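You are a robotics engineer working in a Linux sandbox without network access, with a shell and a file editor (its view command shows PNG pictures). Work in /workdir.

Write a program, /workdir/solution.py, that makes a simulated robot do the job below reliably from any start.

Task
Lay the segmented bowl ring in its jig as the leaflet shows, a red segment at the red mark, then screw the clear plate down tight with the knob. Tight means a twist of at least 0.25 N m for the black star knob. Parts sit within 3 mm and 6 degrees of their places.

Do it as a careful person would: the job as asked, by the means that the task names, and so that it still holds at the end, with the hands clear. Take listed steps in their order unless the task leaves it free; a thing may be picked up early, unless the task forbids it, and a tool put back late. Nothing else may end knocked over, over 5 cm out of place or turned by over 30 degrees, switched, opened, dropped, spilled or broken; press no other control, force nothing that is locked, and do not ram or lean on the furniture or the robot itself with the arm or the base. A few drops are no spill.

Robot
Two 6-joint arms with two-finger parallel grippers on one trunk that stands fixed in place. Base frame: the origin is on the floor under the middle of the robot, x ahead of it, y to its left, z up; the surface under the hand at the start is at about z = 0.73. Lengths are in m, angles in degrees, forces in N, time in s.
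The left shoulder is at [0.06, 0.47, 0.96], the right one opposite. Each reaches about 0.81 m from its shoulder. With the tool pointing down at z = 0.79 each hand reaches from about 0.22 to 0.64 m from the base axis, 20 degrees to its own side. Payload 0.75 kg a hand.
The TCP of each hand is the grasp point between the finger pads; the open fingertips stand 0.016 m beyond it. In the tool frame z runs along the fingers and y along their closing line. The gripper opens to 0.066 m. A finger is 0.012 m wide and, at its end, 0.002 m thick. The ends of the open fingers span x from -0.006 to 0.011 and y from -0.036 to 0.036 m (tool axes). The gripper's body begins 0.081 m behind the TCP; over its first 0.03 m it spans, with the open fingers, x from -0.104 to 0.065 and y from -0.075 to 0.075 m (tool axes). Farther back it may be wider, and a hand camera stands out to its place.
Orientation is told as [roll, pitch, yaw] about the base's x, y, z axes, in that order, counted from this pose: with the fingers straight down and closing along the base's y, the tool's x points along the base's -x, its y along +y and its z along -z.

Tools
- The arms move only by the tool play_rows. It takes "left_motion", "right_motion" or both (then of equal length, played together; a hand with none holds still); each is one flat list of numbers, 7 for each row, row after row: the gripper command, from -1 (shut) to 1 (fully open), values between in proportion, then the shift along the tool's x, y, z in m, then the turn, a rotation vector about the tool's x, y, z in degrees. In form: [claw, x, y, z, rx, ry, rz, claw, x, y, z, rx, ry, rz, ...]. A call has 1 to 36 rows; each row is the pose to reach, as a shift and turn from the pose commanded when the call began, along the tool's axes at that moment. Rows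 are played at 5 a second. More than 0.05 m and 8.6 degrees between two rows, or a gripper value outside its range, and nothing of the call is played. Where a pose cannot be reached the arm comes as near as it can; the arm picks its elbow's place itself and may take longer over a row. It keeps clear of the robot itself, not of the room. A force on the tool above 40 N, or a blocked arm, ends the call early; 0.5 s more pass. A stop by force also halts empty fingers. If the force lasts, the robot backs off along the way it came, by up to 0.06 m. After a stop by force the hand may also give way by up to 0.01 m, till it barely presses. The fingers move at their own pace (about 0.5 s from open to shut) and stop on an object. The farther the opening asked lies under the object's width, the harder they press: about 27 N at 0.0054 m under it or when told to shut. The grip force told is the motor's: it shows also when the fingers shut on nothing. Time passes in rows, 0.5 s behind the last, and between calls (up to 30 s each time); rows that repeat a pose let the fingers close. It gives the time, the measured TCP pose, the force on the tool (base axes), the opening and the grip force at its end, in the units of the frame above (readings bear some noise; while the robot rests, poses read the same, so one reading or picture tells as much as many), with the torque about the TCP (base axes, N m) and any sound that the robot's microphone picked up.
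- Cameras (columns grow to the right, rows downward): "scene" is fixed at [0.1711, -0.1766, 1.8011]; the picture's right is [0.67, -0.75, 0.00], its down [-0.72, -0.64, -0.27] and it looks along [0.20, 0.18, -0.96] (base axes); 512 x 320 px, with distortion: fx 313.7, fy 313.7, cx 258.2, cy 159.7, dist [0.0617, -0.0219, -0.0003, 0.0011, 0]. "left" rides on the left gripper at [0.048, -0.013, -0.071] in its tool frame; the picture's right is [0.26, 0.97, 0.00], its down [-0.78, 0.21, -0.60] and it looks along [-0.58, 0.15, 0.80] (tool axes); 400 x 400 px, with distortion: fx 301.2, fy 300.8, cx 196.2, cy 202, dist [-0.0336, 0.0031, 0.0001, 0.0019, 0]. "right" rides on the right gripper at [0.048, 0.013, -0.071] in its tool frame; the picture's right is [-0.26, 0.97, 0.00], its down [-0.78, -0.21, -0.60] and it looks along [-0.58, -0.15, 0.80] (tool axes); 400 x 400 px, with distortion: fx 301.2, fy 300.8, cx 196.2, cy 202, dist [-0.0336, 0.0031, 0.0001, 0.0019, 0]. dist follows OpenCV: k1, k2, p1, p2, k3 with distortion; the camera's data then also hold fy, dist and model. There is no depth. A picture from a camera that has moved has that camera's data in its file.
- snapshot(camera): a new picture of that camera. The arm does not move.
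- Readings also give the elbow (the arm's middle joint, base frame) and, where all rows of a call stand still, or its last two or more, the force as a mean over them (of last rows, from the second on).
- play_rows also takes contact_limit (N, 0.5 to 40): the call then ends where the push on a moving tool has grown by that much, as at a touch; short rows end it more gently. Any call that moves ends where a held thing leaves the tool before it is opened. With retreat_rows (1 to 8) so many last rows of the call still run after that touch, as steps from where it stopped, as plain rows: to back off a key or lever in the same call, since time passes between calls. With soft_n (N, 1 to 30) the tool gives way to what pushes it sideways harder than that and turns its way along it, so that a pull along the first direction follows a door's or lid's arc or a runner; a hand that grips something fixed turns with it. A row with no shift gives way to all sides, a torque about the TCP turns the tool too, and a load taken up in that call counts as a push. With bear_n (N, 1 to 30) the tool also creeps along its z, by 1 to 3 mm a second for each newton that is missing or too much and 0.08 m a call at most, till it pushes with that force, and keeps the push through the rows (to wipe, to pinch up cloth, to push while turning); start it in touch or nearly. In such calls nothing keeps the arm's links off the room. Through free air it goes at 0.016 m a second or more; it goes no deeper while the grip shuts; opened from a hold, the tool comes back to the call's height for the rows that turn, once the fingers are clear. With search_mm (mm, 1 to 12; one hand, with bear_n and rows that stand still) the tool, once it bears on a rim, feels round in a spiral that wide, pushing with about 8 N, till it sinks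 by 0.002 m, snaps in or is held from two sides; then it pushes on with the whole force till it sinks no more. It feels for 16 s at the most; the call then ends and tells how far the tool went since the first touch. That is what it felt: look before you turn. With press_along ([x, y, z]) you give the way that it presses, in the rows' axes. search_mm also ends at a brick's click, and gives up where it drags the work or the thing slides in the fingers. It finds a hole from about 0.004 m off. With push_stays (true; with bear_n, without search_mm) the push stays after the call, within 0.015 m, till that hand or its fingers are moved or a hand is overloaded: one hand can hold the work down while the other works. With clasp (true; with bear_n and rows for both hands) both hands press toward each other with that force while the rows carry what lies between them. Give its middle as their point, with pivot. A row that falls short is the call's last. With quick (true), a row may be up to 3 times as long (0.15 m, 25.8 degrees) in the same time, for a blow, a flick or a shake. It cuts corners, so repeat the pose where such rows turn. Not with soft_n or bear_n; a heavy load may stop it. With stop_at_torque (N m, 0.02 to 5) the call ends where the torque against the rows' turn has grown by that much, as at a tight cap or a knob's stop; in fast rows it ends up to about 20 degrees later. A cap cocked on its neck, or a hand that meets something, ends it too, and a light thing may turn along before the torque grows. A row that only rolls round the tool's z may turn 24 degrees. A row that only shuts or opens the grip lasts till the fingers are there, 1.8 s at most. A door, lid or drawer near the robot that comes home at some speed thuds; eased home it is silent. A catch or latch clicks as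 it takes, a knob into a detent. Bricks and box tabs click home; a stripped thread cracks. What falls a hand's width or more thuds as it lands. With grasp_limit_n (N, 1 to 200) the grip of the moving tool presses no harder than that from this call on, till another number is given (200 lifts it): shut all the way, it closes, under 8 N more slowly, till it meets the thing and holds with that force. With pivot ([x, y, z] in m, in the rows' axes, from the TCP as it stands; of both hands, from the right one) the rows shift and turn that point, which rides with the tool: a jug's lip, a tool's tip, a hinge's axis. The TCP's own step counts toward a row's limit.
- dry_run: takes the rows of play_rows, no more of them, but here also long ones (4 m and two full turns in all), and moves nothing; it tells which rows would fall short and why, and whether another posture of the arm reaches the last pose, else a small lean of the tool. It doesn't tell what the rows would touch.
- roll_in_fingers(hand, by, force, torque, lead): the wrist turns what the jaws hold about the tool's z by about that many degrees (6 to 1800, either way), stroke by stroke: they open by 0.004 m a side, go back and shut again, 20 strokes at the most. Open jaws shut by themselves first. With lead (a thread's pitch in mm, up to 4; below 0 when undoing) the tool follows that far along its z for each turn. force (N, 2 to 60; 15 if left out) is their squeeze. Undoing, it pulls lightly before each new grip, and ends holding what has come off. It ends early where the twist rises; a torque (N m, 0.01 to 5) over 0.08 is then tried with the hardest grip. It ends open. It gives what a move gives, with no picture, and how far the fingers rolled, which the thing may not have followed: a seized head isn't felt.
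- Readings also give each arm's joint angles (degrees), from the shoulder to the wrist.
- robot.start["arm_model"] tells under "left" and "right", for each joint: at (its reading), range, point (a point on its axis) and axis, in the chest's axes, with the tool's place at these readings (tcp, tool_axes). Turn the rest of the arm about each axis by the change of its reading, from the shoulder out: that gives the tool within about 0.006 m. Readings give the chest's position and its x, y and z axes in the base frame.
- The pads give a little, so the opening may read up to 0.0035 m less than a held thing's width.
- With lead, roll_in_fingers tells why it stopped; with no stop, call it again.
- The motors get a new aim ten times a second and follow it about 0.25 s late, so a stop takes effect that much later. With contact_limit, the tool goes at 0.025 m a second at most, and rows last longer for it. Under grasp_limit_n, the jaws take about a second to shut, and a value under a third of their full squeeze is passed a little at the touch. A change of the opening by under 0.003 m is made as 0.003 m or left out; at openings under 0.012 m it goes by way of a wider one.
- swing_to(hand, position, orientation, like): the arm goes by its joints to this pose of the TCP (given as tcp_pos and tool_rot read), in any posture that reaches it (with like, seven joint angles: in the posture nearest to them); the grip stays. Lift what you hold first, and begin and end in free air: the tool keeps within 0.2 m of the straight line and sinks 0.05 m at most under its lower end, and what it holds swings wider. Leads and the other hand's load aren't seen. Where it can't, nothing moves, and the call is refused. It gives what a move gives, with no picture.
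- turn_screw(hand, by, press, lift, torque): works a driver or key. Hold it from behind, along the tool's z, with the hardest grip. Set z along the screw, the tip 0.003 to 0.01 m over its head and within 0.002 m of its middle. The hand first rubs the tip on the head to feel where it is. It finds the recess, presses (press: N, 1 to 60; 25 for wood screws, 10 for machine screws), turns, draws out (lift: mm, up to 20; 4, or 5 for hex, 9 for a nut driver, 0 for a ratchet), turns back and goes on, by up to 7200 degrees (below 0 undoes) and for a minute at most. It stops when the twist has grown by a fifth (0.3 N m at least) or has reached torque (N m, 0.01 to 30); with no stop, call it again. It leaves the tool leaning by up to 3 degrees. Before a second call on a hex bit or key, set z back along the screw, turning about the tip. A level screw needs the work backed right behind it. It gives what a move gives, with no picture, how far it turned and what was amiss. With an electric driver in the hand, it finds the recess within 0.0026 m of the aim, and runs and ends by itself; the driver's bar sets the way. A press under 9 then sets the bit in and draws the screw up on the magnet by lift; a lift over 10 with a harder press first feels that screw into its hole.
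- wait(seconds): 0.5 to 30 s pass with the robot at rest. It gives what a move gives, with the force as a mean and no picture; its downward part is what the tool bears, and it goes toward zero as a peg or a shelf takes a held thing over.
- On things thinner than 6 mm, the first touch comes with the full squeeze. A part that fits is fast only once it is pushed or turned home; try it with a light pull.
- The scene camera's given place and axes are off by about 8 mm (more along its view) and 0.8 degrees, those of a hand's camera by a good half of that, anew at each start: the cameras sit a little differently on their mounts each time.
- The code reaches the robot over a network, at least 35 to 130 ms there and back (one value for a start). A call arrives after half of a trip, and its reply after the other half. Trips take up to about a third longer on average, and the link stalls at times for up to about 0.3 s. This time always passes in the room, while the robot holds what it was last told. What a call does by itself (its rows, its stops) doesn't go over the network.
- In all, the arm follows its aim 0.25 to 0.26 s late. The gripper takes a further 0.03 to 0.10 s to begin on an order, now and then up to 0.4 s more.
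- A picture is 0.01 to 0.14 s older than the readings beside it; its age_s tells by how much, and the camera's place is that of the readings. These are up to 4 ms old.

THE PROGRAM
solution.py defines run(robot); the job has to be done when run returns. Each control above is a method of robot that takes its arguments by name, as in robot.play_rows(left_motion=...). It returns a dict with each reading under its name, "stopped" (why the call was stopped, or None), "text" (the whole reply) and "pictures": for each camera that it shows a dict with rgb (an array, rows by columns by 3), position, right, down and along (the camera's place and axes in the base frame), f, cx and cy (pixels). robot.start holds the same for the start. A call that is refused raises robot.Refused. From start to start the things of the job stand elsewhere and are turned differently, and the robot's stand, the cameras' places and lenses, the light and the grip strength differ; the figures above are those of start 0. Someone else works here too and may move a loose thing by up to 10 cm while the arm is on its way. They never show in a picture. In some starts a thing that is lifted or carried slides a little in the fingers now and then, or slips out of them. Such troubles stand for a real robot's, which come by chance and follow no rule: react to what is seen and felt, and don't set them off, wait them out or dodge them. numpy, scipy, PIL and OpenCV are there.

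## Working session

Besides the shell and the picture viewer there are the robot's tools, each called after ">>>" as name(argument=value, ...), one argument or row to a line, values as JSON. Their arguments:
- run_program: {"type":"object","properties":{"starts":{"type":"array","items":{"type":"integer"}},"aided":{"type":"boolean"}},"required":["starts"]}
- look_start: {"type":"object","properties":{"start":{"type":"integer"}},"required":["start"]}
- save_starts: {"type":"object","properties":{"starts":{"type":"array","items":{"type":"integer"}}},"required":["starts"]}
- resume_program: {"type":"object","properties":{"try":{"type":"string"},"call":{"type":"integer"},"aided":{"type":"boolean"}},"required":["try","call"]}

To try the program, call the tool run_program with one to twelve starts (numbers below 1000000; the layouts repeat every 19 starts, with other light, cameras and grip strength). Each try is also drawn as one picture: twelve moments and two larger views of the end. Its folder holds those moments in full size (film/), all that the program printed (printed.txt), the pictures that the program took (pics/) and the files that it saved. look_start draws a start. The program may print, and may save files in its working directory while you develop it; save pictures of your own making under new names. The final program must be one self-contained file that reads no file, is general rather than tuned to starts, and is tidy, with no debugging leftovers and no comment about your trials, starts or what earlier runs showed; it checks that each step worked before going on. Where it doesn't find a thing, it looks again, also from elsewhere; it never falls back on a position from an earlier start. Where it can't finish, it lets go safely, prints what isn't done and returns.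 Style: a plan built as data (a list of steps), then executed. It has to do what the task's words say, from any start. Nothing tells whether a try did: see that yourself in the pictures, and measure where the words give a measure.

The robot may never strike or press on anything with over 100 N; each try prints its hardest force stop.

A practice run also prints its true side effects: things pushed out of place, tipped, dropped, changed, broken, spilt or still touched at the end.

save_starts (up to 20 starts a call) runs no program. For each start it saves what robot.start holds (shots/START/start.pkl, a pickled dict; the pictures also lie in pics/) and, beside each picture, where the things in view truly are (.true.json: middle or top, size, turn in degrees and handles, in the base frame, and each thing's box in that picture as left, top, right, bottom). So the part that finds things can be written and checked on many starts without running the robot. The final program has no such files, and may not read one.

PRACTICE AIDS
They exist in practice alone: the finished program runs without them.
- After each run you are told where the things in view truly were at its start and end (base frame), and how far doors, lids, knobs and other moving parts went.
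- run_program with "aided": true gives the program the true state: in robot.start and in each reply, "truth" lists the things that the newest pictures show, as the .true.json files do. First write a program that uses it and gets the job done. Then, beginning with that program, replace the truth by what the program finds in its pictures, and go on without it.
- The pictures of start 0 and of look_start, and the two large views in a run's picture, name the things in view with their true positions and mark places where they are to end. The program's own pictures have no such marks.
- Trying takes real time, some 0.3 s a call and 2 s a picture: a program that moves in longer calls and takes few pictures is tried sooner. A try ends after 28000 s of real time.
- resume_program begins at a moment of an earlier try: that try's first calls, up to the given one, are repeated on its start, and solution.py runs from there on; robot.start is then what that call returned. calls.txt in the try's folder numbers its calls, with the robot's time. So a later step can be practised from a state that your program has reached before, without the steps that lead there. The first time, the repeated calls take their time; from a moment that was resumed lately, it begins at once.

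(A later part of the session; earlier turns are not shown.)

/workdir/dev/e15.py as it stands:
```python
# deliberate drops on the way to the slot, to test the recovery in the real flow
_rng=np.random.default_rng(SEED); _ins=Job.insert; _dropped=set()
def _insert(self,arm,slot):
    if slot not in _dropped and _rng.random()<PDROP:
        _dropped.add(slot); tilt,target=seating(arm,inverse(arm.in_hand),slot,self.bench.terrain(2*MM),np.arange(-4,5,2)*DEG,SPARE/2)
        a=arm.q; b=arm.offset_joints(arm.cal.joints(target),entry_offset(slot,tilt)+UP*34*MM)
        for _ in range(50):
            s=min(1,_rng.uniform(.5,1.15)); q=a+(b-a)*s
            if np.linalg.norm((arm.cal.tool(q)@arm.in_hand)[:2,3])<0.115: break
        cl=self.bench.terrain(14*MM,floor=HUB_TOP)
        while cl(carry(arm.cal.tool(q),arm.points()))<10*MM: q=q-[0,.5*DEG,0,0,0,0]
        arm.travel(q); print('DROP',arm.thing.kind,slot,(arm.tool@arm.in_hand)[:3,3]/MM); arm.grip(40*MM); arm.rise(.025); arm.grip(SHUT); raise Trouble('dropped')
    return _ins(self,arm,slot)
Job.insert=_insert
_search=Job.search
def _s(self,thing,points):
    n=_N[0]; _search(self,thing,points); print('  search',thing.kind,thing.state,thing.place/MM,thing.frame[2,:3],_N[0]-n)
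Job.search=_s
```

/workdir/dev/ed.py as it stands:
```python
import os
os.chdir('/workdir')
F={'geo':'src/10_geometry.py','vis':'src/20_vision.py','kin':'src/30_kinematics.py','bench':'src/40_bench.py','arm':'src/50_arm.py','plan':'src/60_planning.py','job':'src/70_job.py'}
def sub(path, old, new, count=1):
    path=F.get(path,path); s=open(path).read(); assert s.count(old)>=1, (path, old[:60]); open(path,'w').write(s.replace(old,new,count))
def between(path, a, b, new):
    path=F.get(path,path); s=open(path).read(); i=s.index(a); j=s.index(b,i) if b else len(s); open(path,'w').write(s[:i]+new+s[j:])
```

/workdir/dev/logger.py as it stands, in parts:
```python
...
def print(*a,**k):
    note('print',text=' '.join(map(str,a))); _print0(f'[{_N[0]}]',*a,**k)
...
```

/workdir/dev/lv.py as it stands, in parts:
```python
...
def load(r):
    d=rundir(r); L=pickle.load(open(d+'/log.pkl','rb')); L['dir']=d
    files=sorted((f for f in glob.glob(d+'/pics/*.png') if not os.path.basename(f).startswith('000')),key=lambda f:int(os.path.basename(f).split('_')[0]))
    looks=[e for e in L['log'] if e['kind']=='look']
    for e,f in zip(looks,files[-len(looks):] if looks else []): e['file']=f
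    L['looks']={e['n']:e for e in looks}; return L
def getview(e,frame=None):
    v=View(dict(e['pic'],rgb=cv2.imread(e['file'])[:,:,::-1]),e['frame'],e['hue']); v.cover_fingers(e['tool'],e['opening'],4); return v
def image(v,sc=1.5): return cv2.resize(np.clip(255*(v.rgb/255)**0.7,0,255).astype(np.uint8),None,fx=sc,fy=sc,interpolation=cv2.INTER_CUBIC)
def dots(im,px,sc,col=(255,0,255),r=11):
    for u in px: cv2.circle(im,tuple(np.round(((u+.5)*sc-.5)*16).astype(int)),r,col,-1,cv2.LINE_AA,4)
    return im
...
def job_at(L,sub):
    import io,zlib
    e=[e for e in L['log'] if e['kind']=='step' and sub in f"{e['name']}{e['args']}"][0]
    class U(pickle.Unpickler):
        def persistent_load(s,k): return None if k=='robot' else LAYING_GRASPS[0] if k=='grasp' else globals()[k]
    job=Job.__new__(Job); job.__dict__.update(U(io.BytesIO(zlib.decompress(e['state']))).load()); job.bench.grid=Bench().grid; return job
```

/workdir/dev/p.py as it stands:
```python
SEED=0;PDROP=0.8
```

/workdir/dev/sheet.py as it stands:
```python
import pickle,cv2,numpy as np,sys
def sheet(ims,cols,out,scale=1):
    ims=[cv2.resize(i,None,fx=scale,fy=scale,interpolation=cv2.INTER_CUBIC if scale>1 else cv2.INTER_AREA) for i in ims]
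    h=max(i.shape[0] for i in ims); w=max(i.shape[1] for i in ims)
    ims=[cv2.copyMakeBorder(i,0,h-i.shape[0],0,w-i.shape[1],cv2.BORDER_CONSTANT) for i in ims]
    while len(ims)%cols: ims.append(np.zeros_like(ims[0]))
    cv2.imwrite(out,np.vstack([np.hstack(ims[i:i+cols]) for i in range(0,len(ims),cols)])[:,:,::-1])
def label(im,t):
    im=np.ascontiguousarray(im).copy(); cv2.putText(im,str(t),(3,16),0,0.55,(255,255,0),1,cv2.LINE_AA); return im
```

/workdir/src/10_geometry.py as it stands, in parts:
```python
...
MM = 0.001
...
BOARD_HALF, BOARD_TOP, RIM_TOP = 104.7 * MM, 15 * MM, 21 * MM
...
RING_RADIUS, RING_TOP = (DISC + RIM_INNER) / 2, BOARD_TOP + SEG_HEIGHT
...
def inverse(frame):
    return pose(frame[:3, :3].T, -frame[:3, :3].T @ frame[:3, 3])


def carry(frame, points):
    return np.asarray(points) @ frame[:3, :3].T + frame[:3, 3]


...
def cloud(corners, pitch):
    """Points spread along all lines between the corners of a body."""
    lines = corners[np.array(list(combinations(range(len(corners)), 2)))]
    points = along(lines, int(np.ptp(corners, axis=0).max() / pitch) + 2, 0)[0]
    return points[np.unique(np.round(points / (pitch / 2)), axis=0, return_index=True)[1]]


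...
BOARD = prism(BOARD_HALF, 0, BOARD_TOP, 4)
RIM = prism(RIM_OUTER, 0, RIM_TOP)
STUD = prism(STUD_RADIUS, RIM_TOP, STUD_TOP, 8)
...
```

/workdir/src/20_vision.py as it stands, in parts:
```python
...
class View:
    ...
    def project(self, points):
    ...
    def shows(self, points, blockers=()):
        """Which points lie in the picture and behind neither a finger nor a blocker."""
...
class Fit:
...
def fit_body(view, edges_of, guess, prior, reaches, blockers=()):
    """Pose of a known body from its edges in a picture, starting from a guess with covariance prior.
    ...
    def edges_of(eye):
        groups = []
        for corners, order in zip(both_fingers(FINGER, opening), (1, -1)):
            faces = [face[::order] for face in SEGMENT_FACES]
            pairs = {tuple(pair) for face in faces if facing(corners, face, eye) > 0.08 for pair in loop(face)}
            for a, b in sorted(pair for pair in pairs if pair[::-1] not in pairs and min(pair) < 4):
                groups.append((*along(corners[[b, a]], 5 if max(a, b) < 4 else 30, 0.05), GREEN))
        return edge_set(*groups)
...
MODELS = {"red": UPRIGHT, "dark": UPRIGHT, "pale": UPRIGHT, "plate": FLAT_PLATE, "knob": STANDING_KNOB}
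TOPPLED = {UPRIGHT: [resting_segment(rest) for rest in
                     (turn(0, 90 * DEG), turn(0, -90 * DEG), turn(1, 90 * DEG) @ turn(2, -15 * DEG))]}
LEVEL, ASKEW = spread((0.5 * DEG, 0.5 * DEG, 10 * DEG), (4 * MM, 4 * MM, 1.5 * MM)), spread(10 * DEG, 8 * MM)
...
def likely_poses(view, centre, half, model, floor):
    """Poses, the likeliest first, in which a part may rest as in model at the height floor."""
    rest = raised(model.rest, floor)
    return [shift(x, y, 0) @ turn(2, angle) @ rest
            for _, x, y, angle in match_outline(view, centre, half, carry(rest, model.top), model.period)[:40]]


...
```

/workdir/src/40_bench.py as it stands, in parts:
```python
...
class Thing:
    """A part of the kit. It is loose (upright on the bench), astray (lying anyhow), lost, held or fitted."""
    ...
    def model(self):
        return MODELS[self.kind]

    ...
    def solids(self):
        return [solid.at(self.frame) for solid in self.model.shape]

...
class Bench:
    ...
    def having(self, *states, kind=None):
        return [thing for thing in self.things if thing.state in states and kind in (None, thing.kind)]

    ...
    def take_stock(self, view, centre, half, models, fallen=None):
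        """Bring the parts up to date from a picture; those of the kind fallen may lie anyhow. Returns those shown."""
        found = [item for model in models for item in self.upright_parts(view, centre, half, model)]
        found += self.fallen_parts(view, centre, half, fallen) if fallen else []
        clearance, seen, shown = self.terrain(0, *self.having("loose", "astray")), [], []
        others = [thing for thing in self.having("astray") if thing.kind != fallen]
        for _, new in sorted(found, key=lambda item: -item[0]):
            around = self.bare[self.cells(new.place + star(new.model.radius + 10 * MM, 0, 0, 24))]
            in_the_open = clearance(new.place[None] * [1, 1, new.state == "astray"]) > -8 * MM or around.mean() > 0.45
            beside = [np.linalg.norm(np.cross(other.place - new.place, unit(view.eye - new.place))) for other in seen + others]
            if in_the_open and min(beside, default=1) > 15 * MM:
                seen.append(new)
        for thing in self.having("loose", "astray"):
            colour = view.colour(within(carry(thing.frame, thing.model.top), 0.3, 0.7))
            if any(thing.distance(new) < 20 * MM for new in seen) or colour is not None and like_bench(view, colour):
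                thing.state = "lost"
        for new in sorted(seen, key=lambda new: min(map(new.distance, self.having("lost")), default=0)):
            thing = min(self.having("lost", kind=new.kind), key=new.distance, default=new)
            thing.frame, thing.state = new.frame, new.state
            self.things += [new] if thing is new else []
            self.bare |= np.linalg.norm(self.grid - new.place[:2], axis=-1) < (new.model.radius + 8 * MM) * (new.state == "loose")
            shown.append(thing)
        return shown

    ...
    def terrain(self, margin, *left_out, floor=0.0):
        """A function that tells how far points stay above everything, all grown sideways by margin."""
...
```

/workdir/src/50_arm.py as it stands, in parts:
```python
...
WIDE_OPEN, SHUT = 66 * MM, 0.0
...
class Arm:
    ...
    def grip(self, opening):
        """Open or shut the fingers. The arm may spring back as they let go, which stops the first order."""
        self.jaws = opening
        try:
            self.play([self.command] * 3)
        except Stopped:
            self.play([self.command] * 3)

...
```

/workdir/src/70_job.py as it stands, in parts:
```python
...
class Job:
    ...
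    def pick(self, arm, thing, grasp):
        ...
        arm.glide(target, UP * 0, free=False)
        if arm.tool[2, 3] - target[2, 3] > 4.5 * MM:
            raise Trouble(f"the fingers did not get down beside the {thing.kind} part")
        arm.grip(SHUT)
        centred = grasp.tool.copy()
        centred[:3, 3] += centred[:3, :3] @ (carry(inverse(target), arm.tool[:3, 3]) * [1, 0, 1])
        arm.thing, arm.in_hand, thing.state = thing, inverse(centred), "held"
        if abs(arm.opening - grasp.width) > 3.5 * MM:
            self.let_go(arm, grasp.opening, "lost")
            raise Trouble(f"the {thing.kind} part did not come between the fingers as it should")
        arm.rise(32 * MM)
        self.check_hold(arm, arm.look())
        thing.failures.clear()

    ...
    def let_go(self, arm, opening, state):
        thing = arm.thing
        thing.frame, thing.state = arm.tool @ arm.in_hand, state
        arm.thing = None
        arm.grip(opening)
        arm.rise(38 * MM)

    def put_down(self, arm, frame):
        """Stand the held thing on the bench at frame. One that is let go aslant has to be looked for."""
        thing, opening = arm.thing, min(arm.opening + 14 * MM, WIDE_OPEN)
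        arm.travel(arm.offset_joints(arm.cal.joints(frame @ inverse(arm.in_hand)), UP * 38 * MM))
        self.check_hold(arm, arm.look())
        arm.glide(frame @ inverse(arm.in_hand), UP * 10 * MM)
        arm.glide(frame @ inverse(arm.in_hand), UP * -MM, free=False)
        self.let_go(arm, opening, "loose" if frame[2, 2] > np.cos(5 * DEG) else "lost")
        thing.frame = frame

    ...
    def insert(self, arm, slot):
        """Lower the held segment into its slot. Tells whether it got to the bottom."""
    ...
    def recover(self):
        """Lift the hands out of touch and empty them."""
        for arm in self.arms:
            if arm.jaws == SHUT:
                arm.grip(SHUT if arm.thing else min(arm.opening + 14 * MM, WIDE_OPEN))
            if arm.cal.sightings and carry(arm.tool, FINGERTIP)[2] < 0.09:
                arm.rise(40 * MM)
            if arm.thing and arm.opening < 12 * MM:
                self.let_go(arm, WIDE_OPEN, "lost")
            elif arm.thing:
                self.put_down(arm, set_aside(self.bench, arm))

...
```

```bash
cd /workdir && cat > dev/t31.py <<'EOF'
# stray candidates in a logged picture: t31.py RUN n:kind:x:y ...
from lv import *
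L=load(sys.argv[1]); b=job_at(L,"lay").bench; ims=[]
for a in sys.argv[2:]:
    n,kind,x,y=a.split(':'); e=L['looks'][int(n)]; v=getview(e); p=np.array([float(x),float(y)])*MM
    b.things=[Thing(k,f,s) for k,f,s in e['things']]; model=MODELS[kind]
    bl=[BOARD,RIM,STUD,*(t.solids[-1] for t in b.having('fitted'))]; found=[]
    for rest in [model,*TOPPLED.get(model,[])]:
        for g in [t.frame for t in b.having('astray',kind=kind)]+[g for fl in (0,RIM_TOP,RING_TOP) for g in likely_poses(v,p,.04,rest,fl)]:
          for doubt in (3*MM,5*MM):
            sc=v.focal[0]/np.linalg.norm(g[:3,3]-v.eye); f=fit_body(v,model.edges_of,g,ASKEW,np.maximum(np.array([doubt,2.4*MM,1.6*MM])*sc,(4,3,2)),bl)
            if f.hits>30 and np.linalg.norm(f.frame[:2,3]-p)<.025: found.append((f,rest.tell(v,carry(f.frame,rest.top),bl)))
    found.sort(key=lambda f:-f[0].share); cl=b.terrain(2*MM,*b.having('loose','astray')); pts=cloud(model.shape[-1].corners,8*MM)
    for f,t in found[:3]: print(n,f.hits,'%.2f'%f.share,t,f.frame[:3,3]/MM,f.frame[2,:3]*10,'shows %.2f clear %.1f'%(v.shows(carry(f.frame,pts)).mean(),cl(carry(f.frame,pts))/MM))
    r=b.take_stock(v,p,.04,[model],kind); print('   ->',[(t.kind,t.state,t.place/MM) for t in r if t.state=='astray'])
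    sc=400/(70*v.focal[0]*MM/np.linalg.norm(np.r_[p,.025]-v.eye)); im=image(v,sc)
    if found: f=found[0][0]; P=carry(f.frame,model.edges_of(carry(inverse(f.frame),v.eye))[0]); dots(im,v.project(P[v.shows(P,bl)]),sc,r=20)
    c=np.clip((v.project(np.r_[p,.025])*sc).astype(int),0,int(400*sc)); ims.append(label(np.ascontiguousarray(cv2.copyMakeBorder(im,200,200,200,200,0)[c[1]:c[1]+400,c[0]:c[0]+400]),a))
sheet(ims,4,'a.png')
EOF
python3 dev/t31.py 035 304:dark:-22:-53 306:dark:-22:-53 309:dark:-22:-53 311:dark:-22:-53 244:dark:110:-150 246:dark:110:-150 422:pale:60:0 429:pale:60:0
```

```text
304 63 0.83 dark [-22.6 -53.3  30.5] [-0.9  1.6  9.8] shows 1.00 clear -5.1
304 34 0.64 dark [-11.  -56.4  11.3] [ 0.2  1.  10. ] shows 1.00 clear -22.2
304 57 0.63 dark [-34.2 -53.6  49.4] [-0.1 10.  -0.3] shows 1.00 clear 14.8
   -> [('dark', 'astray', array([-22.6, -53.3,  30.5]))]
306 35 0.64 dark [-15.6 -54.2  14.8] [-0.2  0.4 10. ] shows 1.00 clear -18.1
306 33 0.61 dark [-15.5 -54.1  14.7] [-0.2  0.5 10. ] shows 1.00 clear -18.3
306 45 0.58 dark [-22.3 -52.4  29.7] [-1.2  1.   9.9] shows 1.00 clear -5.8
   -> []
309 64 0.85 dark [-16.6 -52.7  30.1] [ 2.6 -0.2  9.7] shows 1.00 clear -6.4
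309 64 0.85 dark [-16.6 -52.7  30.1] [ 2.6 -0.2  9.7] shows 1.00 clear -6.5
309 40 0.77 dark [-25.5 -56.3  15.2] [-0.5  1.1  9.9] shows 1.00 clear -19.2
   -> [('dark', 'astray', array([-16.6, -52.7,  30.1]))]
311 56 0.62 dark [-28.2 -46.9  47.6] [-1.6  0.2  9.9] shows 1.00 clear 12.4
311 42 0.54 dark [-28.1 -48.7  47. ] [-0.2 -1.3  9.9] shows 1.00 clear 13.1
311 37 0.49 dark [-26.4 -49.7  29.2] [ 1.4 -9.8 -1.2] shows 1.00 clear -7.7
   -> []
244 77 0.85 dark [  93.6 -155.5   13.4] [-9.7 -2.6  0.2] shows 1.00 clear -51.9
244 77 0.85 dark [  93.6 -155.5   13.3] [-9.7 -2.6  0.2] shows 1.00 clear -51.9
244 38 0.73 dark [  91.5 -159.3   35.9] [-9.7 -2.4 -0.1] shows 1.00 clear -29.2
   -> []
   -> []
422 51 0.75 pale [61.7  2.3 32.4] [-9.4 -3.1  1.2] shows 1.00 clear -22.1
422 50 0.71 pale [61.8  2.3 32.3] [-9.4 -3.1  1.2] shows 1.00 clear -22.2
422 31 0.62 pale [63.8 -0.1 34.9] [-1.  -9.9 -0.9] shows 0.78 clear -17.3
   -> []
429 31 0.72 pale [56.1 23.  17.7] [-0.1 10.   0.3] shows 0.96 clear -32.9
429 31 0.72 pale [56.1 23.  17.7] [-0.1 10.   0.3] shows 0.96 clear -32.9
429 36 0.65 pale [58.5  2.2 32. ] [-0.1  0.5 10. ] shows 0.75 clear -16.7
   -> []
```

View /workdir/dev/a.png

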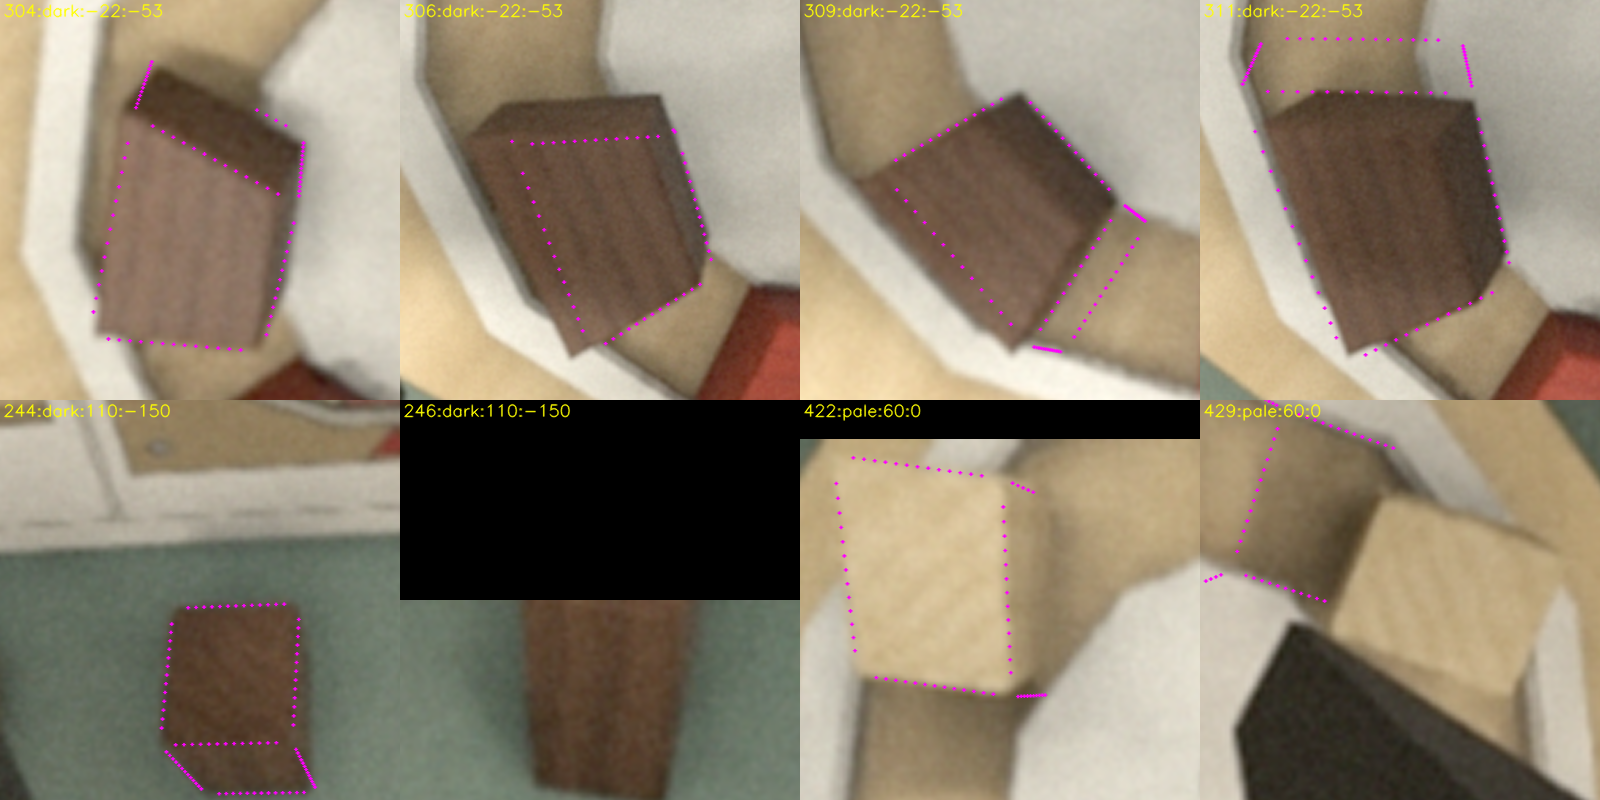

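```bash
cd /workdir && python3 - <<'EOF'
import sys; sys.path.insert(0,'dev')
from ed import *
sub('job','''            self.let_go(arm, grasp.opening, "lost")''','''            self.let_go(arm, arm.opening + 10 * MM, "lost")''')
sub('arm','        self.jaws = opening\n','        self.jaws = min(opening, WIDE_OPEN)\n')
sub('job','min(arm.opening + 14 * MM, WIDE_OPEN)\n        arm.travel','arm.opening + 14 * MM\n        arm.travel')
between('job','            if arm.jaws == SHUT:\n                arm.grip(SHUT if','            if arm.cal.sightings and','''            if not arm.thing and (arm.jaws == SHUT or arm.opening < arm.jaws - 3 * MM):
                arm.grip(arm.opening + 14 * MM if arm.jaws == SHUT else max(arm.opening - 5 * MM, 5 * MM))
''')
sub('bench','''        others = [thing for thing in self.having("astray") if thing.kind != fallen]
''','''        others = [thing for thing in self.having("astray") if thing.kind != fallen]
        fitted = self.having("fitted")
''')
sub('bench','''            if in_the_open and min(beside, default=1) > 15 * MM:''','''            if in_the_open and min([1, *beside, *map(new.distance, fitted)]) > 15 * MM:''')
EOF
sed -n '/def recover/,/def withdraw/p' src/70_job.py; ./build.sh
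```

```text
    def recover(self):
        """Lift the hands out of touch and empty them."""
        for arm in self.arms:
            if not arm.thing and (arm.jaws == SHUT or arm.opening < arm.jaws - 3 * MM):
                arm.grip(arm.opening + 14 * MM if arm.jaws == SHUT else max(arm.opening - 5 * MM, 5 * MM))
            if arm.cal.sightings and carry(arm.tool, FINGERTIP)[2] < 0.09:
                arm.rise(40 * MM)
            if arm.thing and arm.opening < 12 * MM:
                self.let_go(arm, WIDE_OPEN, "lost")
            elif arm.thing:
                self.put_down(arm, set_aside(self.bench, arm))

    def withdraw(self):
1764 solution.py
```

>>> run_program(
  starts=[50,51,52,53,54,55,56,21,26,29],
)

```text
start 50: the program ran to its end; ended at 1198 s after 572 calls; force stops 0; side effects: none; picture: runs/036_start50/film.png
truly, at the start (base frame, m): red segment middle [0.291, 0.152, 0.741], turned 19.0 degrees; pale segment middle [0.27, -0.269, 0.741], turned 107.0 degrees; dark segment middle [0.228, 0.081, 0.741], turned -179.0 degrees; pale segment middle [0.334, -0.242, 0.741], turned 0.0 degrees; red segment middle [0.443, -0.497, 0.741], turned 81.0 degrees; pale segment middle [0.278, 0.22, 0.741], turned -65.0 degrees; dark segment middle [0.293, -0.336, 0.741], turned 59.0 degrees; pale segment middle [0.252, -0.029, 0.741], turned 10.0 degrees; red segment middle [0.27, -0.429, 0.741], turned 170.0 degrees; pale segment middle [0.379, 0.185, 0.741], turned 13.0 degrees; dark segment middle [0.371, -0.365, 0.741], turned 92.0 degrees; pale segment middle [0.295, 0.047, 0.741], turned -45.0 degrees; clear press plate middle [0.535, 0.145, 0.742], turned -106.0 degrees; black star knob middle [0.408, -0.232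, 0.742], turned 81.0 degrees; timber offcut middle [0.65, -0.03, 1.285], turned -88.0 degrees; timber offcut middle [0.65, 0.14, 1.28], turned -94.0 degrees
truly, at the end (base frame, m): red segment middle [0.446, -0.047, 0.756], turned 150.0 degrees; pale segment middle [0.469, -0.069, 0.756], turned 120.0 degrees; dark segment middle [0.384, -0.046, 0.756], turned -150.0 degrees; pale segment middle [0.415, -0.038, 0.756], turned -180.0 degrees; red segment middle [0.353, -0.1, 0.756], turned -90.0 degrees; pale segment middle [0.361, -0.131, 0.756], turned -60.0 degrees; dark segment middle [0.477, -0.1, 0.756], turned 90.0 degrees; pale segment middle [0.469, -0.13, 0.756], turned 60.0 degrees; red segment middle [0.446, -0.154, 0.756], turned 30.0 degrees; pale segment middle [0.361, -0.069, 0.756], turned -120.0 degrees; dark segment middle [0.385, -0.154, 0.756], turned -30.0 degrees; pale segment middle [0.416, -0.162, 0.756], turned 0.0 degrees; clear press plate middle [0.415, -0.1, 0.779], turned 74.0 degrees; black star knob middle [0.414, -0.101, 0.803], turned -60.0 degrees; pale cross head middle [0.465, 0.495, 0.753], turned -12.0 degrees
[80] Trying again: the red part lies otherwise than it seemed
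[569] twist 0.47 at 44 [ 0.17 -1.87 65.4 ] 61.0 0.0378
calls 572 t 1197.5 cpu 37

start 51: the program ran to its end; ended at 1380 s after 666 calls; force stops 0; side effects: none; picture: runs/036_start51/film.png
truly, at the start (base frame, m): red segment middle [0.403, 0.222, 0.741], turned -87.0 degrees; pale segment middle [0.517, -0.125, 0.741], turned -165.0 degrees; dark segment middle [0.359, 0.073, 0.741], turned 51.0 degrees; pale segment middle [0.337, -0.202, 0.741], turned 76.0 degrees; red segment middle [0.424, -0.296, 0.741], turned -148.0 degrees; pale segment middle [0.419, 0.439, 0.741], turned -155.0 degrees; dark segment middle [0.336, -0.127, 0.741], turned -12.0 degrees; pale segment middle [0.348, 0.23, 0.741], turned 56.0 degrees; red segment middle [0.425, -0.358, 0.741], turned -67.0 degrees; pale segment middle [0.434, 0.321, 0.741], turned 94.0 degrees; dark segment middle [0.54, -0.297, 0.741], turned -140.0 degrees; pale segment middle [0.435, 0.157, 0.741], turned 139.0 degrees; clear press plate middle [0.61, 0.294, 0.742], turned -109.0 degrees; black star knob middle [0.553, -0.199, 0.742], turned -110.0 degrees; ring leaflet middle [0.725, -0.069, 0.863], turned -94.0 degrees; dark wooden button middle [0.415, 0.58, 0.749], turned -90.0 degrees
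truly, at the end (base frame, m): red segment middle [0.454, 0.0, 0.756], turned -90.0 degrees; pale segment middle [0.462, -0.031, 0.756], turned -60.0 degrees; dark segment middle [0.577, 0.001, 0.756], turned 90.0 degrees; pale segment middle [0.569, -0.03, 0.756], turned 60.0 degrees; red segment middle [0.547, -0.053, 0.756], turned 30.0 degrees; pale segment middle [0.462, 0.031, 0.756], turned -120.0 degrees; dark segment middle [0.484, -0.054, 0.756], turned -30.0 degrees; pale segment middle [0.569, 0.031, 0.756], turned 120.0 degrees; red segment middle [0.546, 0.053, 0.756], turned 150.0 degrees; pale segment middle [0.515, 0.061, 0.756], turned 180.0 degrees; dark segment middle [0.484, 0.054, 0.756], turned -150.0 degrees; pale segment middle [0.515, -0.062, 0.756], turned 0.0 degrees; clear press plate middle [0.515, 0.001, 0.779], turned -38.0 degrees; black star knob middle [0.515, -0.001, 0.803], turned 16.0 degrees; dark wooden button middle [0.415, 0.58, 0.749], turned -90.0 degrees; brass cap nut middle [0.415, 0.625, 0.758], turned -90.0 degrees
[264] Trying again: the fingers did not get down beside the pale part
[663] twist 0.51 at 45 [ 0.2  -2.57 61.34] 61.0 0.0374
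calls 666 t 1379.6 cpu 35

start 52: the program ran to its end; ended at 1301 s after 610 calls; force stops 0; side effects: none; picture: runs/036_start52/film.png
truly, at the start (base frame, m): red segment middle [0.438, 0.252, 0.741], turned -129.0 degrees; pale segment middle [0.382, -0.034, 0.741], turned 12.0 degrees; dark segment middle [0.418, 0.16, 0.741], turned 160.0 degrees; pale segment middle [0.46, -0.152, 0.741], turned -81.0 degrees; red segment middle [0.518, -0.335, 0.741], turned -45.0 degrees; pale segment middle [0.4, 0.448, 0.741], turned 167.0 degrees; dark segment middle [0.36, -0.193, 0.741], turned 78.0 degrees; pale segment middle [0.408, 0.343, 0.741], turned 108.0 degrees; red segment middle [0.428, -0.319, 0.741], turned -73.0 degrees; pale segment middle [0.484, 0.342, 0.741], turned 96.0 degrees; dark segment middle [0.412, -0.264, 0.741], turned 173.0 degrees; pale segment middle [0.342, 0.051, 0.741], turned -84.0 degrees; clear press plate middle [0.564, 0.194, 0.742], turned 4.0 degrees; black star knob middle [0.534, -0.186, 0.742], turned -72.0 degrees
truly, at the end (base frame, m): red segment middle [0.546, 0.054, 0.756], turned 150.0 degrees; pale segment middle [0.516, -0.062, 0.756], turned 0.0 degrees; dark segment middle [0.484, 0.054, 0.756], turned -150.0 degrees; pale segment middle [0.569, -0.03, 0.756], turned 60.0 degrees; red segment middle [0.547, -0.053, 0.756], turned 30.0 degrees; pale segment middle [0.462, -0.031, 0.756], turned -60.0 degrees; dark segment middle [0.484, -0.054, 0.756], turned -30.0 degrees; pale segment middle [0.515, 0.062, 0.756], turned 180.0 degrees; red segment middle [0.453, 0.001, 0.756], turned -90.0 degrees; pale segment middle [0.462, 0.031, 0.756], turned -120.0 degrees;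 dark segment middle [0.577, 0.001, 0.756], turned 90.0 degrees; pale segment middle [0.569, 0.032, 0.756], turned 120.0 degrees; clear press plate middle [0.515, 0.0, 0.779], turned 71.0 degrees; black star knob middle [0.515, -0.001, 0.803], turned 8.0 degrees; dark wooden button middle [0.415, 0.58, 0.749], turned -90.0 degrees; brass cap nut middle [0.415, 0.625, 0.758], turned -90.0 degrees
[607] twist 0.45 at 10 [ 1.74  0.81 65.21] 61.0 0.0372
calls 610 t 1300.8 cpu 29

start 53: the program ran to its end; ended at 677 s after 326 calls; force stops 0; side effects: none; picture: runs/036_start53/film.png
truly, at the start (base frame, m): red segment middle [0.398, 0.043, 0.741], turned -61.0 degrees; pale segment middle [0.564, -0.289, 0.741], turned 149.0 degrees; dark segment middle [0.366, -0.154, 0.741], turned -89.0 degrees; pale segment middle [0.386, -0.364, 0.741], turned 178.0 degrees; red segment middle [0.53, -0.525, 0.741], turned -25.0 degrees; pale segment middle [0.358, 0.177, 0.741], turned -85.0 degrees; dark segment middle [0.37, -0.222, 0.741], turned 170.0 degrees; pale segment middle [0.376, 0.123, 0.741], turned 1.0 degrees; red segment middle [0.383, -0.488, 0.741], turned 165.0 degrees; pale segment middle [0.531, 0.229, 0.741], turned -75.0 degrees; dark segment middle [0.485, -0.414, 0.741], turned 58.0 degrees; pale segment middle [0.459, 0.005, 0.741], turned 99.0 degrees; clear press plate middle [0.58, 0.091, 0.742], turned -81.0 degrees; black star knob middle [0.464, -0.283, 0.742], turned 13.0 degrees; timber offcut middle [0.75, -0.165, 1.277], turned -85.0 degrees
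truly, at the end (base frame, m): red segment middle [0.547, -0.096, 0.756], turned 150.0 degrees; pale segment middle [0.569, -0.119, 0.756], turned 120.0 degrees; dark segment middle [0.485, -0.096, 0.756], turned -150.0 degrees; pale segment middle [0.386, -0.364, 0.741], turned 178.0 degrees; red segment middle [0.547, -0.203, 0.756], turned 30.0 degrees; pale segment middle [0.515, -0.212, 0.756], turned 1.0 degrees; dark segment middle [0.577, -0.149, 0.756], turned 90.0 degrees; pale segment middle [0.516, -0.088, 0.756], turned -180.0 degrees; red segment middle [0.453, -0.151, 0.756], turned -90.0 degrees; pale segment middle [0.462, -0.118, 0.756], turned -120.0 degrees; dark segment middle [0.484, -0.204, 0.756], turned -30.0 degrees; pale segment middle [0.569, -0.18, 0.756], turned 60.0 degrees; clear press plate middle [0.58, 0.091, 0.742], turned -81.0 degrees; black star knob middle [0.464, -0.283, 0.742], turned 13.0 degrees; brass cap nut middle [0.415, 0.475, 0.758], turned -90.0 degrees; dark wooden button middle [0.415, 0.43, 0.749], turned -90.0 degrees
[325] Trying again: no pale part lies so that it can be used
[325] Trying again: no pale part lies so that it can be used
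[325] Trying again: no pale part lies so that it can be used
[325] Trying again: no pale part lies so that it can be used
[325] Trying again: no pale part lies so that it can be used
[325] Trying again: no pale part lies so that it can be used
[325] Gave up (too many tries failed). Not done: lay a pale segment in slot 1; thread the plate on the stud; lower the plate onto the ring; start the knob on the stud; screw the knob down tight
calls 326 t 676.6 cpu 30

start 54: the program ran to its end; ended at 1311 s after 617 calls; force stops 0; side effects: none; picture: runs/036_start54/film.png
truly, at the start (base frame, m): red segment middle [0.392, 0.096, 0.741], turned 27.0 degrees; pale segment middle [0.42, -0.304, 0.741], turned -29.0 degrees; dark segment middle [0.294, -0.09, 0.741], turned 54.0 degrees; pale segment middle [0.28, -0.451, 0.741], turned -86.0 degrees; red segment middle [0.476, -0.38, 0.741], turned 98.0 degrees; pale segment middle [0.331, 0.224, 0.741], turned -82.0 degrees; dark segment middle [0.342, -0.292, 0.741], turned 132.0 degrees; pale segment middle [0.304, 0.109, 0.741], turned 114.0 degrees; red segment middle [0.329, -0.538, 0.741], turned -82.0 degrees; pale segment middle [0.374, 0.17, 0.741], turned 11.0 degrees; dark segment middle [0.464, -0.441, 0.741], turned -5.0 degrees; pale segment middle [0.372, 0.019, 0.741], turned -1.0 degrees; clear press plate middle [0.532, 0.118, 0.742], turned -83.0 degrees; black star knob middle [0.542, -0.291, 0.742], turned 178.0 degrees; dark wooden button middle [0.365, 0.43, 0.749], turned -90.0 degrees; timber offcut middle [0.7, -0.165, 1.277], turned -85.0 degrees
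truly, at the end (base frame, m): red segment middle [0.497, -0.096, 0.756], turned 150.0 degrees; pale segment middle [0.519, -0.119, 0.756], turned 120.0 degrees; dark segment middle [0.434, -0.204, 0.756], turned -30.0 degrees; pale segment middle [0.519, -0.18, 0.756], turned 60.0 degrees; red segment middle [0.403, -0.15, 0.756], turned -90.0 degrees; pale segment middle [0.411, -0.181, 0.756], turned -60.0 degrees; dark segment middle [0.527, -0.149, 0.756], turned 90.0 degrees; pale segment middle [0.464, -0.212, 0.756], turned 0.0 degrees; red segment middle [0.497, -0.203, 0.756], turned 30.0 degrees; pale segment middle [0.411, -0.119, 0.756], turned -120.0 degrees; dark segment middle [0.435, -0.096, 0.756], turned -150.0 degrees; pale segment middle [0.466, -0.088, 0.756], turned 180.0 degrees; clear press plate middle [0.464, -0.15, 0.779], turned 99.0 degrees; black star knob middle [0.465, -0.149, 0.803], turned 149.0 degrees; brass cap nut middle [0.365, 0.475, 0.758], turned -90.0 degrees; brass ferrule middle [0.365, 0.522, 0.757], turned -90.0 degrees
[614] twist 0.47 at 32 [-0.35 -0.32 64.05] 61.0 0.0374
calls 617 t 1311.2 cpu 59

start 55: the program ran to its end; ended at 1188 s after 587 calls; force stops 0; side effects: none; picture: runs/036_start55/film.png
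truly, at the start (base frame, m): red segment middle [0.472, 0.246, 0.741], turned 27.0 degrees; pale segment middle [0.367, -0.181, 0.741], turned 47.0 degrees; dark segment middle [0.336, 0.011, 0.741], turned 141.0 degrees; pale segment middle [0.371, -0.27, 0.741], turned 100.0 degrees; red segment middle [0.588, -0.351, 0.741], turned 0.0 degrees; pale segment middle [0.388, 0.255, 0.741], turned -63.0 degrees; dark segment middle [0.298, -0.172, 0.741], turned -2.0 degrees; pale segment middle [0.309, 0.294, 0.741], turned 58.0 degrees; red segment middle [0.291, -0.344, 0.741], turned -59.0 degrees; pale segment middle [0.483, 0.365, 0.741], turned -63.0 degrees; dark segment middle [0.473, -0.243, 0.741], turned -115.0 degrees; pale segment middle [0.498, 0.121, 0.741], turned 172.0 degrees; clear press plate middle [0.632, 0.286, 0.742], turned -159.0 degrees; black star knob middle [0.458, -0.127, 0.742], turned 97.0 degrees; ring leaflet middle [0.679, -0.079, 0.863], turned -102.0 degrees; timber offcut middle [0.7, 0.155, 1.282], turned -91.0 degrees
truly, at the end (base frame, m): red segment middle [0.497, 0.054, 0.756], turned 150.0 degrees; pale segment middle [0.465, -0.062, 0.756], turned 0.0 degrees; dark segment middle [0.434, 0.054, 0.756], turned -150.0 degrees; pale segment middle [0.519, -0.031, 0.756], turned 60.0 degrees; red segment middle [0.497, -0.054, 0.756], turned 30.0 degrees; pale segment middle [0.519, 0.03, 0.756], turned 120.0 degrees; dark segment middle [0.434, -0.054, 0.756], turned -30.0 degrees; pale segment middle [0.466, 0.062, 0.756], turned -180.0 degrees; red segment middle [0.403, 0.001, 0.756], turned -90.0 degrees; pale segment middle [0.411, 0.031, 0.756], turned -120.0 degrees; dark segment middle [0.527, 0.0, 0.756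], turned 90.0 degrees; pale segment middle [0.412, -0.032, 0.756], turned -60.0 degrees; clear press plate middle [0.465, 0.0, 0.779], turned -152.0 degrees; black star knob middle [0.464, 0.0, 0.803], turned -66.0 degrees; brass cap nut middle [0.365, 0.625, 0.758], turned -90.0 degrees; brass ferrule middle [0.365, 0.672, 0.757], turned -90.0 degrees
[99] Trying again: the red part lies otherwise than it seemed
[584] twist 0.48 at 70 [-1.86 -0.67 59.06] 61.0 0.037
calls 587 t 1187.7 cpu 24

start 56: the program ran to its end; ended at 1252 s after 613 calls; force stops 1, the hardest at 40 N; side effects: none; picture: runs/036_start56/film.png
truly, at the start (base frame, m): red segment middle [0.472, 0.224, 0.741], turned 120.0 degrees; pale segment middle [0.357, -0.159, 0.741], turned -98.0 degrees; dark segment middle [0.357, 0.078, 0.741], turned 73.0 degrees; pale segment middle [0.337, -0.364, 0.741], turned 104.0 degrees; red segment middle [0.64, -0.282, 0.741], turned 9.0 degrees; pale segment middle [0.416, 0.292, 0.741], turned -12.0 degrees; dark segment middle [0.34, -0.219, 0.741], turned -103.0 degrees; pale segment middle [0.38, 0.222, 0.741], turned 60.0 degrees; red segment middle [0.434, -0.468, 0.741], turned 107.0 degrees; pale segment middle [0.61, 0.32, 0.741], turned 154.0 degrees; dark segment middle [0.49, -0.325, 0.741], turned 1.0 degrees; pale segment middle [0.443, 0.061, 0.741], turned -142.0 degrees; clear press plate middle [0.595, 0.117, 0.742], turned -91.0 degrees; black star knob middle [0.629, -0.355, 0.742], turned 100.0 degrees
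truly, at the end (base frame, m): red segment middle [0.546, -0.047, 0.756], turned 148.0 degrees; pale segment middle [0.569, -0.069, 0.756], turned 118.0 degrees; dark segment middle [0.484, -0.046, 0.756], turned -150.0 degrees; pale segment middle [0.569, -0.131, 0.756], turned 60.0 degrees; red segment middle [0.545, -0.154, 0.756], turned 29.0 degrees; pale segment middle [0.461, -0.068, 0.756], turned -120.0 degrees; dark segment middle [0.577, -0.101, 0.756], turned 89.0 degrees; pale segment middle [0.514, -0.162, 0.756], turned -1.0 degrees; red segment middle [0.453, -0.099, 0.756], turned -90.0 degrees; pale segment middle [0.461, -0.13, 0.756], turned -60.0 degrees; dark segment middle [0.483, -0.153, 0.756], turned -30.0 degrees; pale segment middle [0.515, -0.038, 0.756], turned 180.0 degrees; clear press plate middle [0.515, -0.1, 0.779], turned -144.0 degrees; black star knob middle [0.516, -0.1, 0.803], turned 133.0 degrees; dark wooden button middle [0.415, 0.48, 0.749], turned -90.0 degrees; fittings block middle [0.415, 0.55, 0.74], turned -90.0 degrees
[577] Trying again: the right arm stopped: stopped in row 1 (right hand): the force on the tool passed its limit at 40 N (the readings are from after the stop); the commanded pose is now the measured one
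[610] twist 0.55 at 205 [ 0.53  0.06 60.84] 61.0 0.0379
calls 613 t 1251.8 cpu 35

start 21: the program ran to its end; ended at 1222 s after 597 calls; force stops 0; side effects: none; picture: runs/036_start21/film.png
truly, at the start (base frame, m): red segment middle [0.362, 0.147, 0.741], turned -96.0 degrees; pale segment middle [0.291, -0.206, 0.741], turned -124.0 degrees; dark segment middle [0.302, -0.13, 0.741], turned -111.0 degrees; pale segment middle [0.421, -0.233, 0.741], turned -116.0 degrees; red segment middle [0.385, -0.423, 0.741], turned 135.0 degrees; pale segment middle [0.403, 0.301, 0.741], turned -2.0 degrees; dark segment middle [0.349, -0.251, 0.741], turned -68.0 degrees; pale segment middle [0.288, 0.2, 0.741], turned 171.0 degrees; red segment middle [0.291, -0.441, 0.741], turned -50.0 degrees; pale segment middle [0.288, 0.116, 0.741], turned -80.0 degrees; dark segment middle [0.502, -0.405, 0.741], turned -122.0 degrees; pale segment middle [0.336, 0.043, 0.741], turned -116.0 degrees; clear press plate middle [0.543, 0.186, 0.742], turned -111.0 degrees; black star knob middle [0.457, -0.308, 0.742], turned 135.0 degrees; ring leaflet middle [0.668, -0.176, 0.863], turned -90.0 degrees
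truly, at the end (base frame, m): red segment middle [0.496, -0.154, 0.756], turned 30.0 degrees; pale segment middle [0.518, -0.131, 0.756], turned 60.0 degrees; dark segment middle [0.434, -0.153, 0.756], turned -30.0 degrees; pale segment middle [0.519, -0.068, 0.756], turned 120.0 degrees; red segment middle [0.496, -0.046, 0.756], turned 150.0 degrees; pale segment middle [0.411, -0.131, 0.756], turned -60.0 degrees; dark segment middle [0.527, -0.099, 0.756], turned 90.0 degrees; pale segment middle [0.411, -0.069, 0.756], turned -120.0 degrees; red segment middle [0.403, -0.099, 0.756], turned -90.0 degrees; pale segment middle [0.465, -0.162, 0.756], turned 0.0 degrees; dark segment middle [0.434, -0.046, 0.756], turned -150.0 degrees; pale segment middle [0.465, -0.038, 0.756], turned 180.0 degrees; clear press plate middle [0.464, -0.1, 0.779], turned 76.0 degrees; black star knob middle [0.466, -0.099, 0.803], turned 140.0 degrees; dark wooden button middle [0.365, 0.48, 0.749], turned -90.0 degrees; brass cap nut middle [0.365, 0.525, 0.758], turned -90.0 degrees
[594] twist 0.46 at 16 [-2.38  3.1  61.08] 61.0 0.0377
calls 597 t 1222.5 cpu 44

start 26: the program ran to its end; ended at 1368 s after 656 calls; force stops 0; side effects: none; picture: runs/036_start26/film.png
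truly, at the start (base frame, m): red segment middle [0.456, 0.231, 0.741], turned -114.0 degrees; pale segment middle [0.494, -0.175, 0.741], turned -144.0 degrees; dark segment middle [0.35, 0.041, 0.741], turned -53.0 degrees; pale segment middle [0.347, -0.246, 0.741], turned 65.0 degrees; red segment middle [0.425, -0.381, 0.741], turned -27.0 degrees; pale segment middle [0.339, 0.284, 0.741], turned -57.0 degrees; dark segment middle [0.347, -0.049, 0.741], turned -142.0 degrees; pale segment middle [0.514, 0.129, 0.741], turned 21.0 degrees; red segment middle [0.358, -0.357, 0.741], turned 105.0 degrees; pale segment middle [0.454, 0.367, 0.741], turned -104.0 degrees; dark segment middle [0.604, -0.225, 0.741], turned 120.0 degrees; pale segment middle [0.405, 0.159, 0.741], turned -140.0 degrees; clear press plate middle [0.601, 0.293, 0.742], turned -93.0 degrees; black star knob middle [0.584, -0.126, 0.742], turned -95.0 degrees; dark wooden button middle [0.415, 0.58, 0.749], turned -90.0 degrees; brass cap nut middle [0.415, 0.625, 0.758], turned -90.0 degrees
truly, at the end (base frame, m): red segment middle [0.453, 0.0, 0.756], turned -90.0 degrees; pale segment middle [0.462, -0.031, 0.756], turned -60.0 degrees; dark segment middle [0.577, 0.0, 0.756], turned 90.0 degrees; pale segment middle [0.569, -0.031, 0.756], turned 60.0 degrees; red segment middle [0.547, 0.053, 0.756], turned 150.0 degrees; pale segment middle [0.515, 0.062, 0.756], turned 180.0 degrees; dark segment middle [0.484, -0.054, 0.756], turned -30.0 degrees; pale segment middle [0.461, 0.031, 0.756], turned -120.0 degrees; red segment middle [0.546, -0.054, 0.756], turned 30.0 degrees; pale segment middle [0.515, -0.062, 0.756], turned 0.0 degrees; dark segment middle [0.484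, 0.053, 0.756], turned -150.0 degrees; pale segment middle [0.569, 0.031, 0.756], turned 120.0 degrees; clear press plate middle [0.515, -0.001, 0.779], turned -22.0 degrees; black star knob middle [0.514, 0.001, 0.803], turned -139.0 degrees; dark wooden button middle [0.415, 0.58, 0.749], turned -90.0 degrees; brass cap nut middle [0.415, 0.625, 0.758], turned -90.0 degrees
[653] twist 0.53 at 10 [-2.37  0.41 57.5 ] 61.0 0.0352
calls 656 t 1367.6 cpu 44

start 29: the program ran to its end; ended at 1575 s after 658 calls; force stops 0; side effects: none; picture: runs/036_start29/film.png
truly, at the start (base frame, m): red segment middle [0.343, 0.082, 0.741], turned 5.0 degrees; pale segment middle [0.358, -0.303, 0.741], turned -135.0 degrees; dark segment middle [0.221, 0.086, 0.741], turned 135.0 degrees; pale segment middle [0.358, -0.23, 0.741], turned 16.0 degrees; red segment middle [0.411, -0.43, 0.741], turned -179.0 degrees; pale segment middle [0.333, 0.242, 0.741], turned -84.0 degrees; dark segment middle [0.252, -0.202, 0.741], turned -148.0 degrees; pale segment middle [0.241, 0.161, 0.741], turned -64.0 degrees; red segment middle [0.252, -0.455, 0.741], turned 65.0 degrees; pale segment middle [0.333, 0.181, 0.741], turned -74.0 degrees; dark segment middle [0.343, -0.367, 0.741], turned 47.0 degrees; pale segment middle [0.281, 0.019, 0.741], turned 179.0 degrees; clear press plate middle [0.468, 0.083, 0.742], turned -85.0 degrees; black star knob middle [0.489, -0.349, 0.742], turned -139.0 degrees; ring leaflet middle [0.684, -0.1, 0.863], turned -90.0 degrees; dark wooden button middle [0.315, 0.48, 0.749], turned -90.0 degrees
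truly, at the end (base frame, m): red segment middle [0.446, -0.047, 0.756], turned 150.0 degrees; pale segment middle [0.469, -0.069, 0.756], turned 120.0 degrees; dark segment middle [0.384, -0.046, 0.756], turned -150.0 degrees; pale segment middle [0.415, -0.162, 0.756], turned 0.0 degrees; red segment middle [0.353, -0.1, 0.756], turned -90.0 degrees; pale segment middle [0.361, -0.069, 0.756], turned -120.0 degrees; dark segment middle [0.384, -0.154, 0.756], turned -30.0 degrees; pale segment middle [0.361, -0.131, 0.756], turned -60.0 degrees; red segment middle [0.446, -0.154, 0.756], turned 30.0 degrees; pale segment middle [0.415, -0.038, 0.756], turned -180.0 degrees; dark segment middle [0.477, -0.1, 0.756], turned 90.0 degrees; pale segment middle [0.469, -0.131, 0.756], turned 60.0 degrees; clear press plate middle [0.415, -0.1, 0.779], turned 112.0 degrees; black star knob middle [0.414, -0.1, 0.803], turned -135.0 degrees; dark wooden button middle [0.315, 0.48, 0.749], turned -90.0 degrees; brass cap nut middle [0.315, 0.525, 0.758], turned -90.0 degrees
[91] Trying again: the red part lies otherwise than it seemed
[252] Trying again: no dark part was found
[260] Trying again: the dark part was not where it had been
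[655] twist 0.48 at 213 [-0.2  -0.27 61.85] 61.0 0.0384
calls 658 t 1575.0 cpu 167
```

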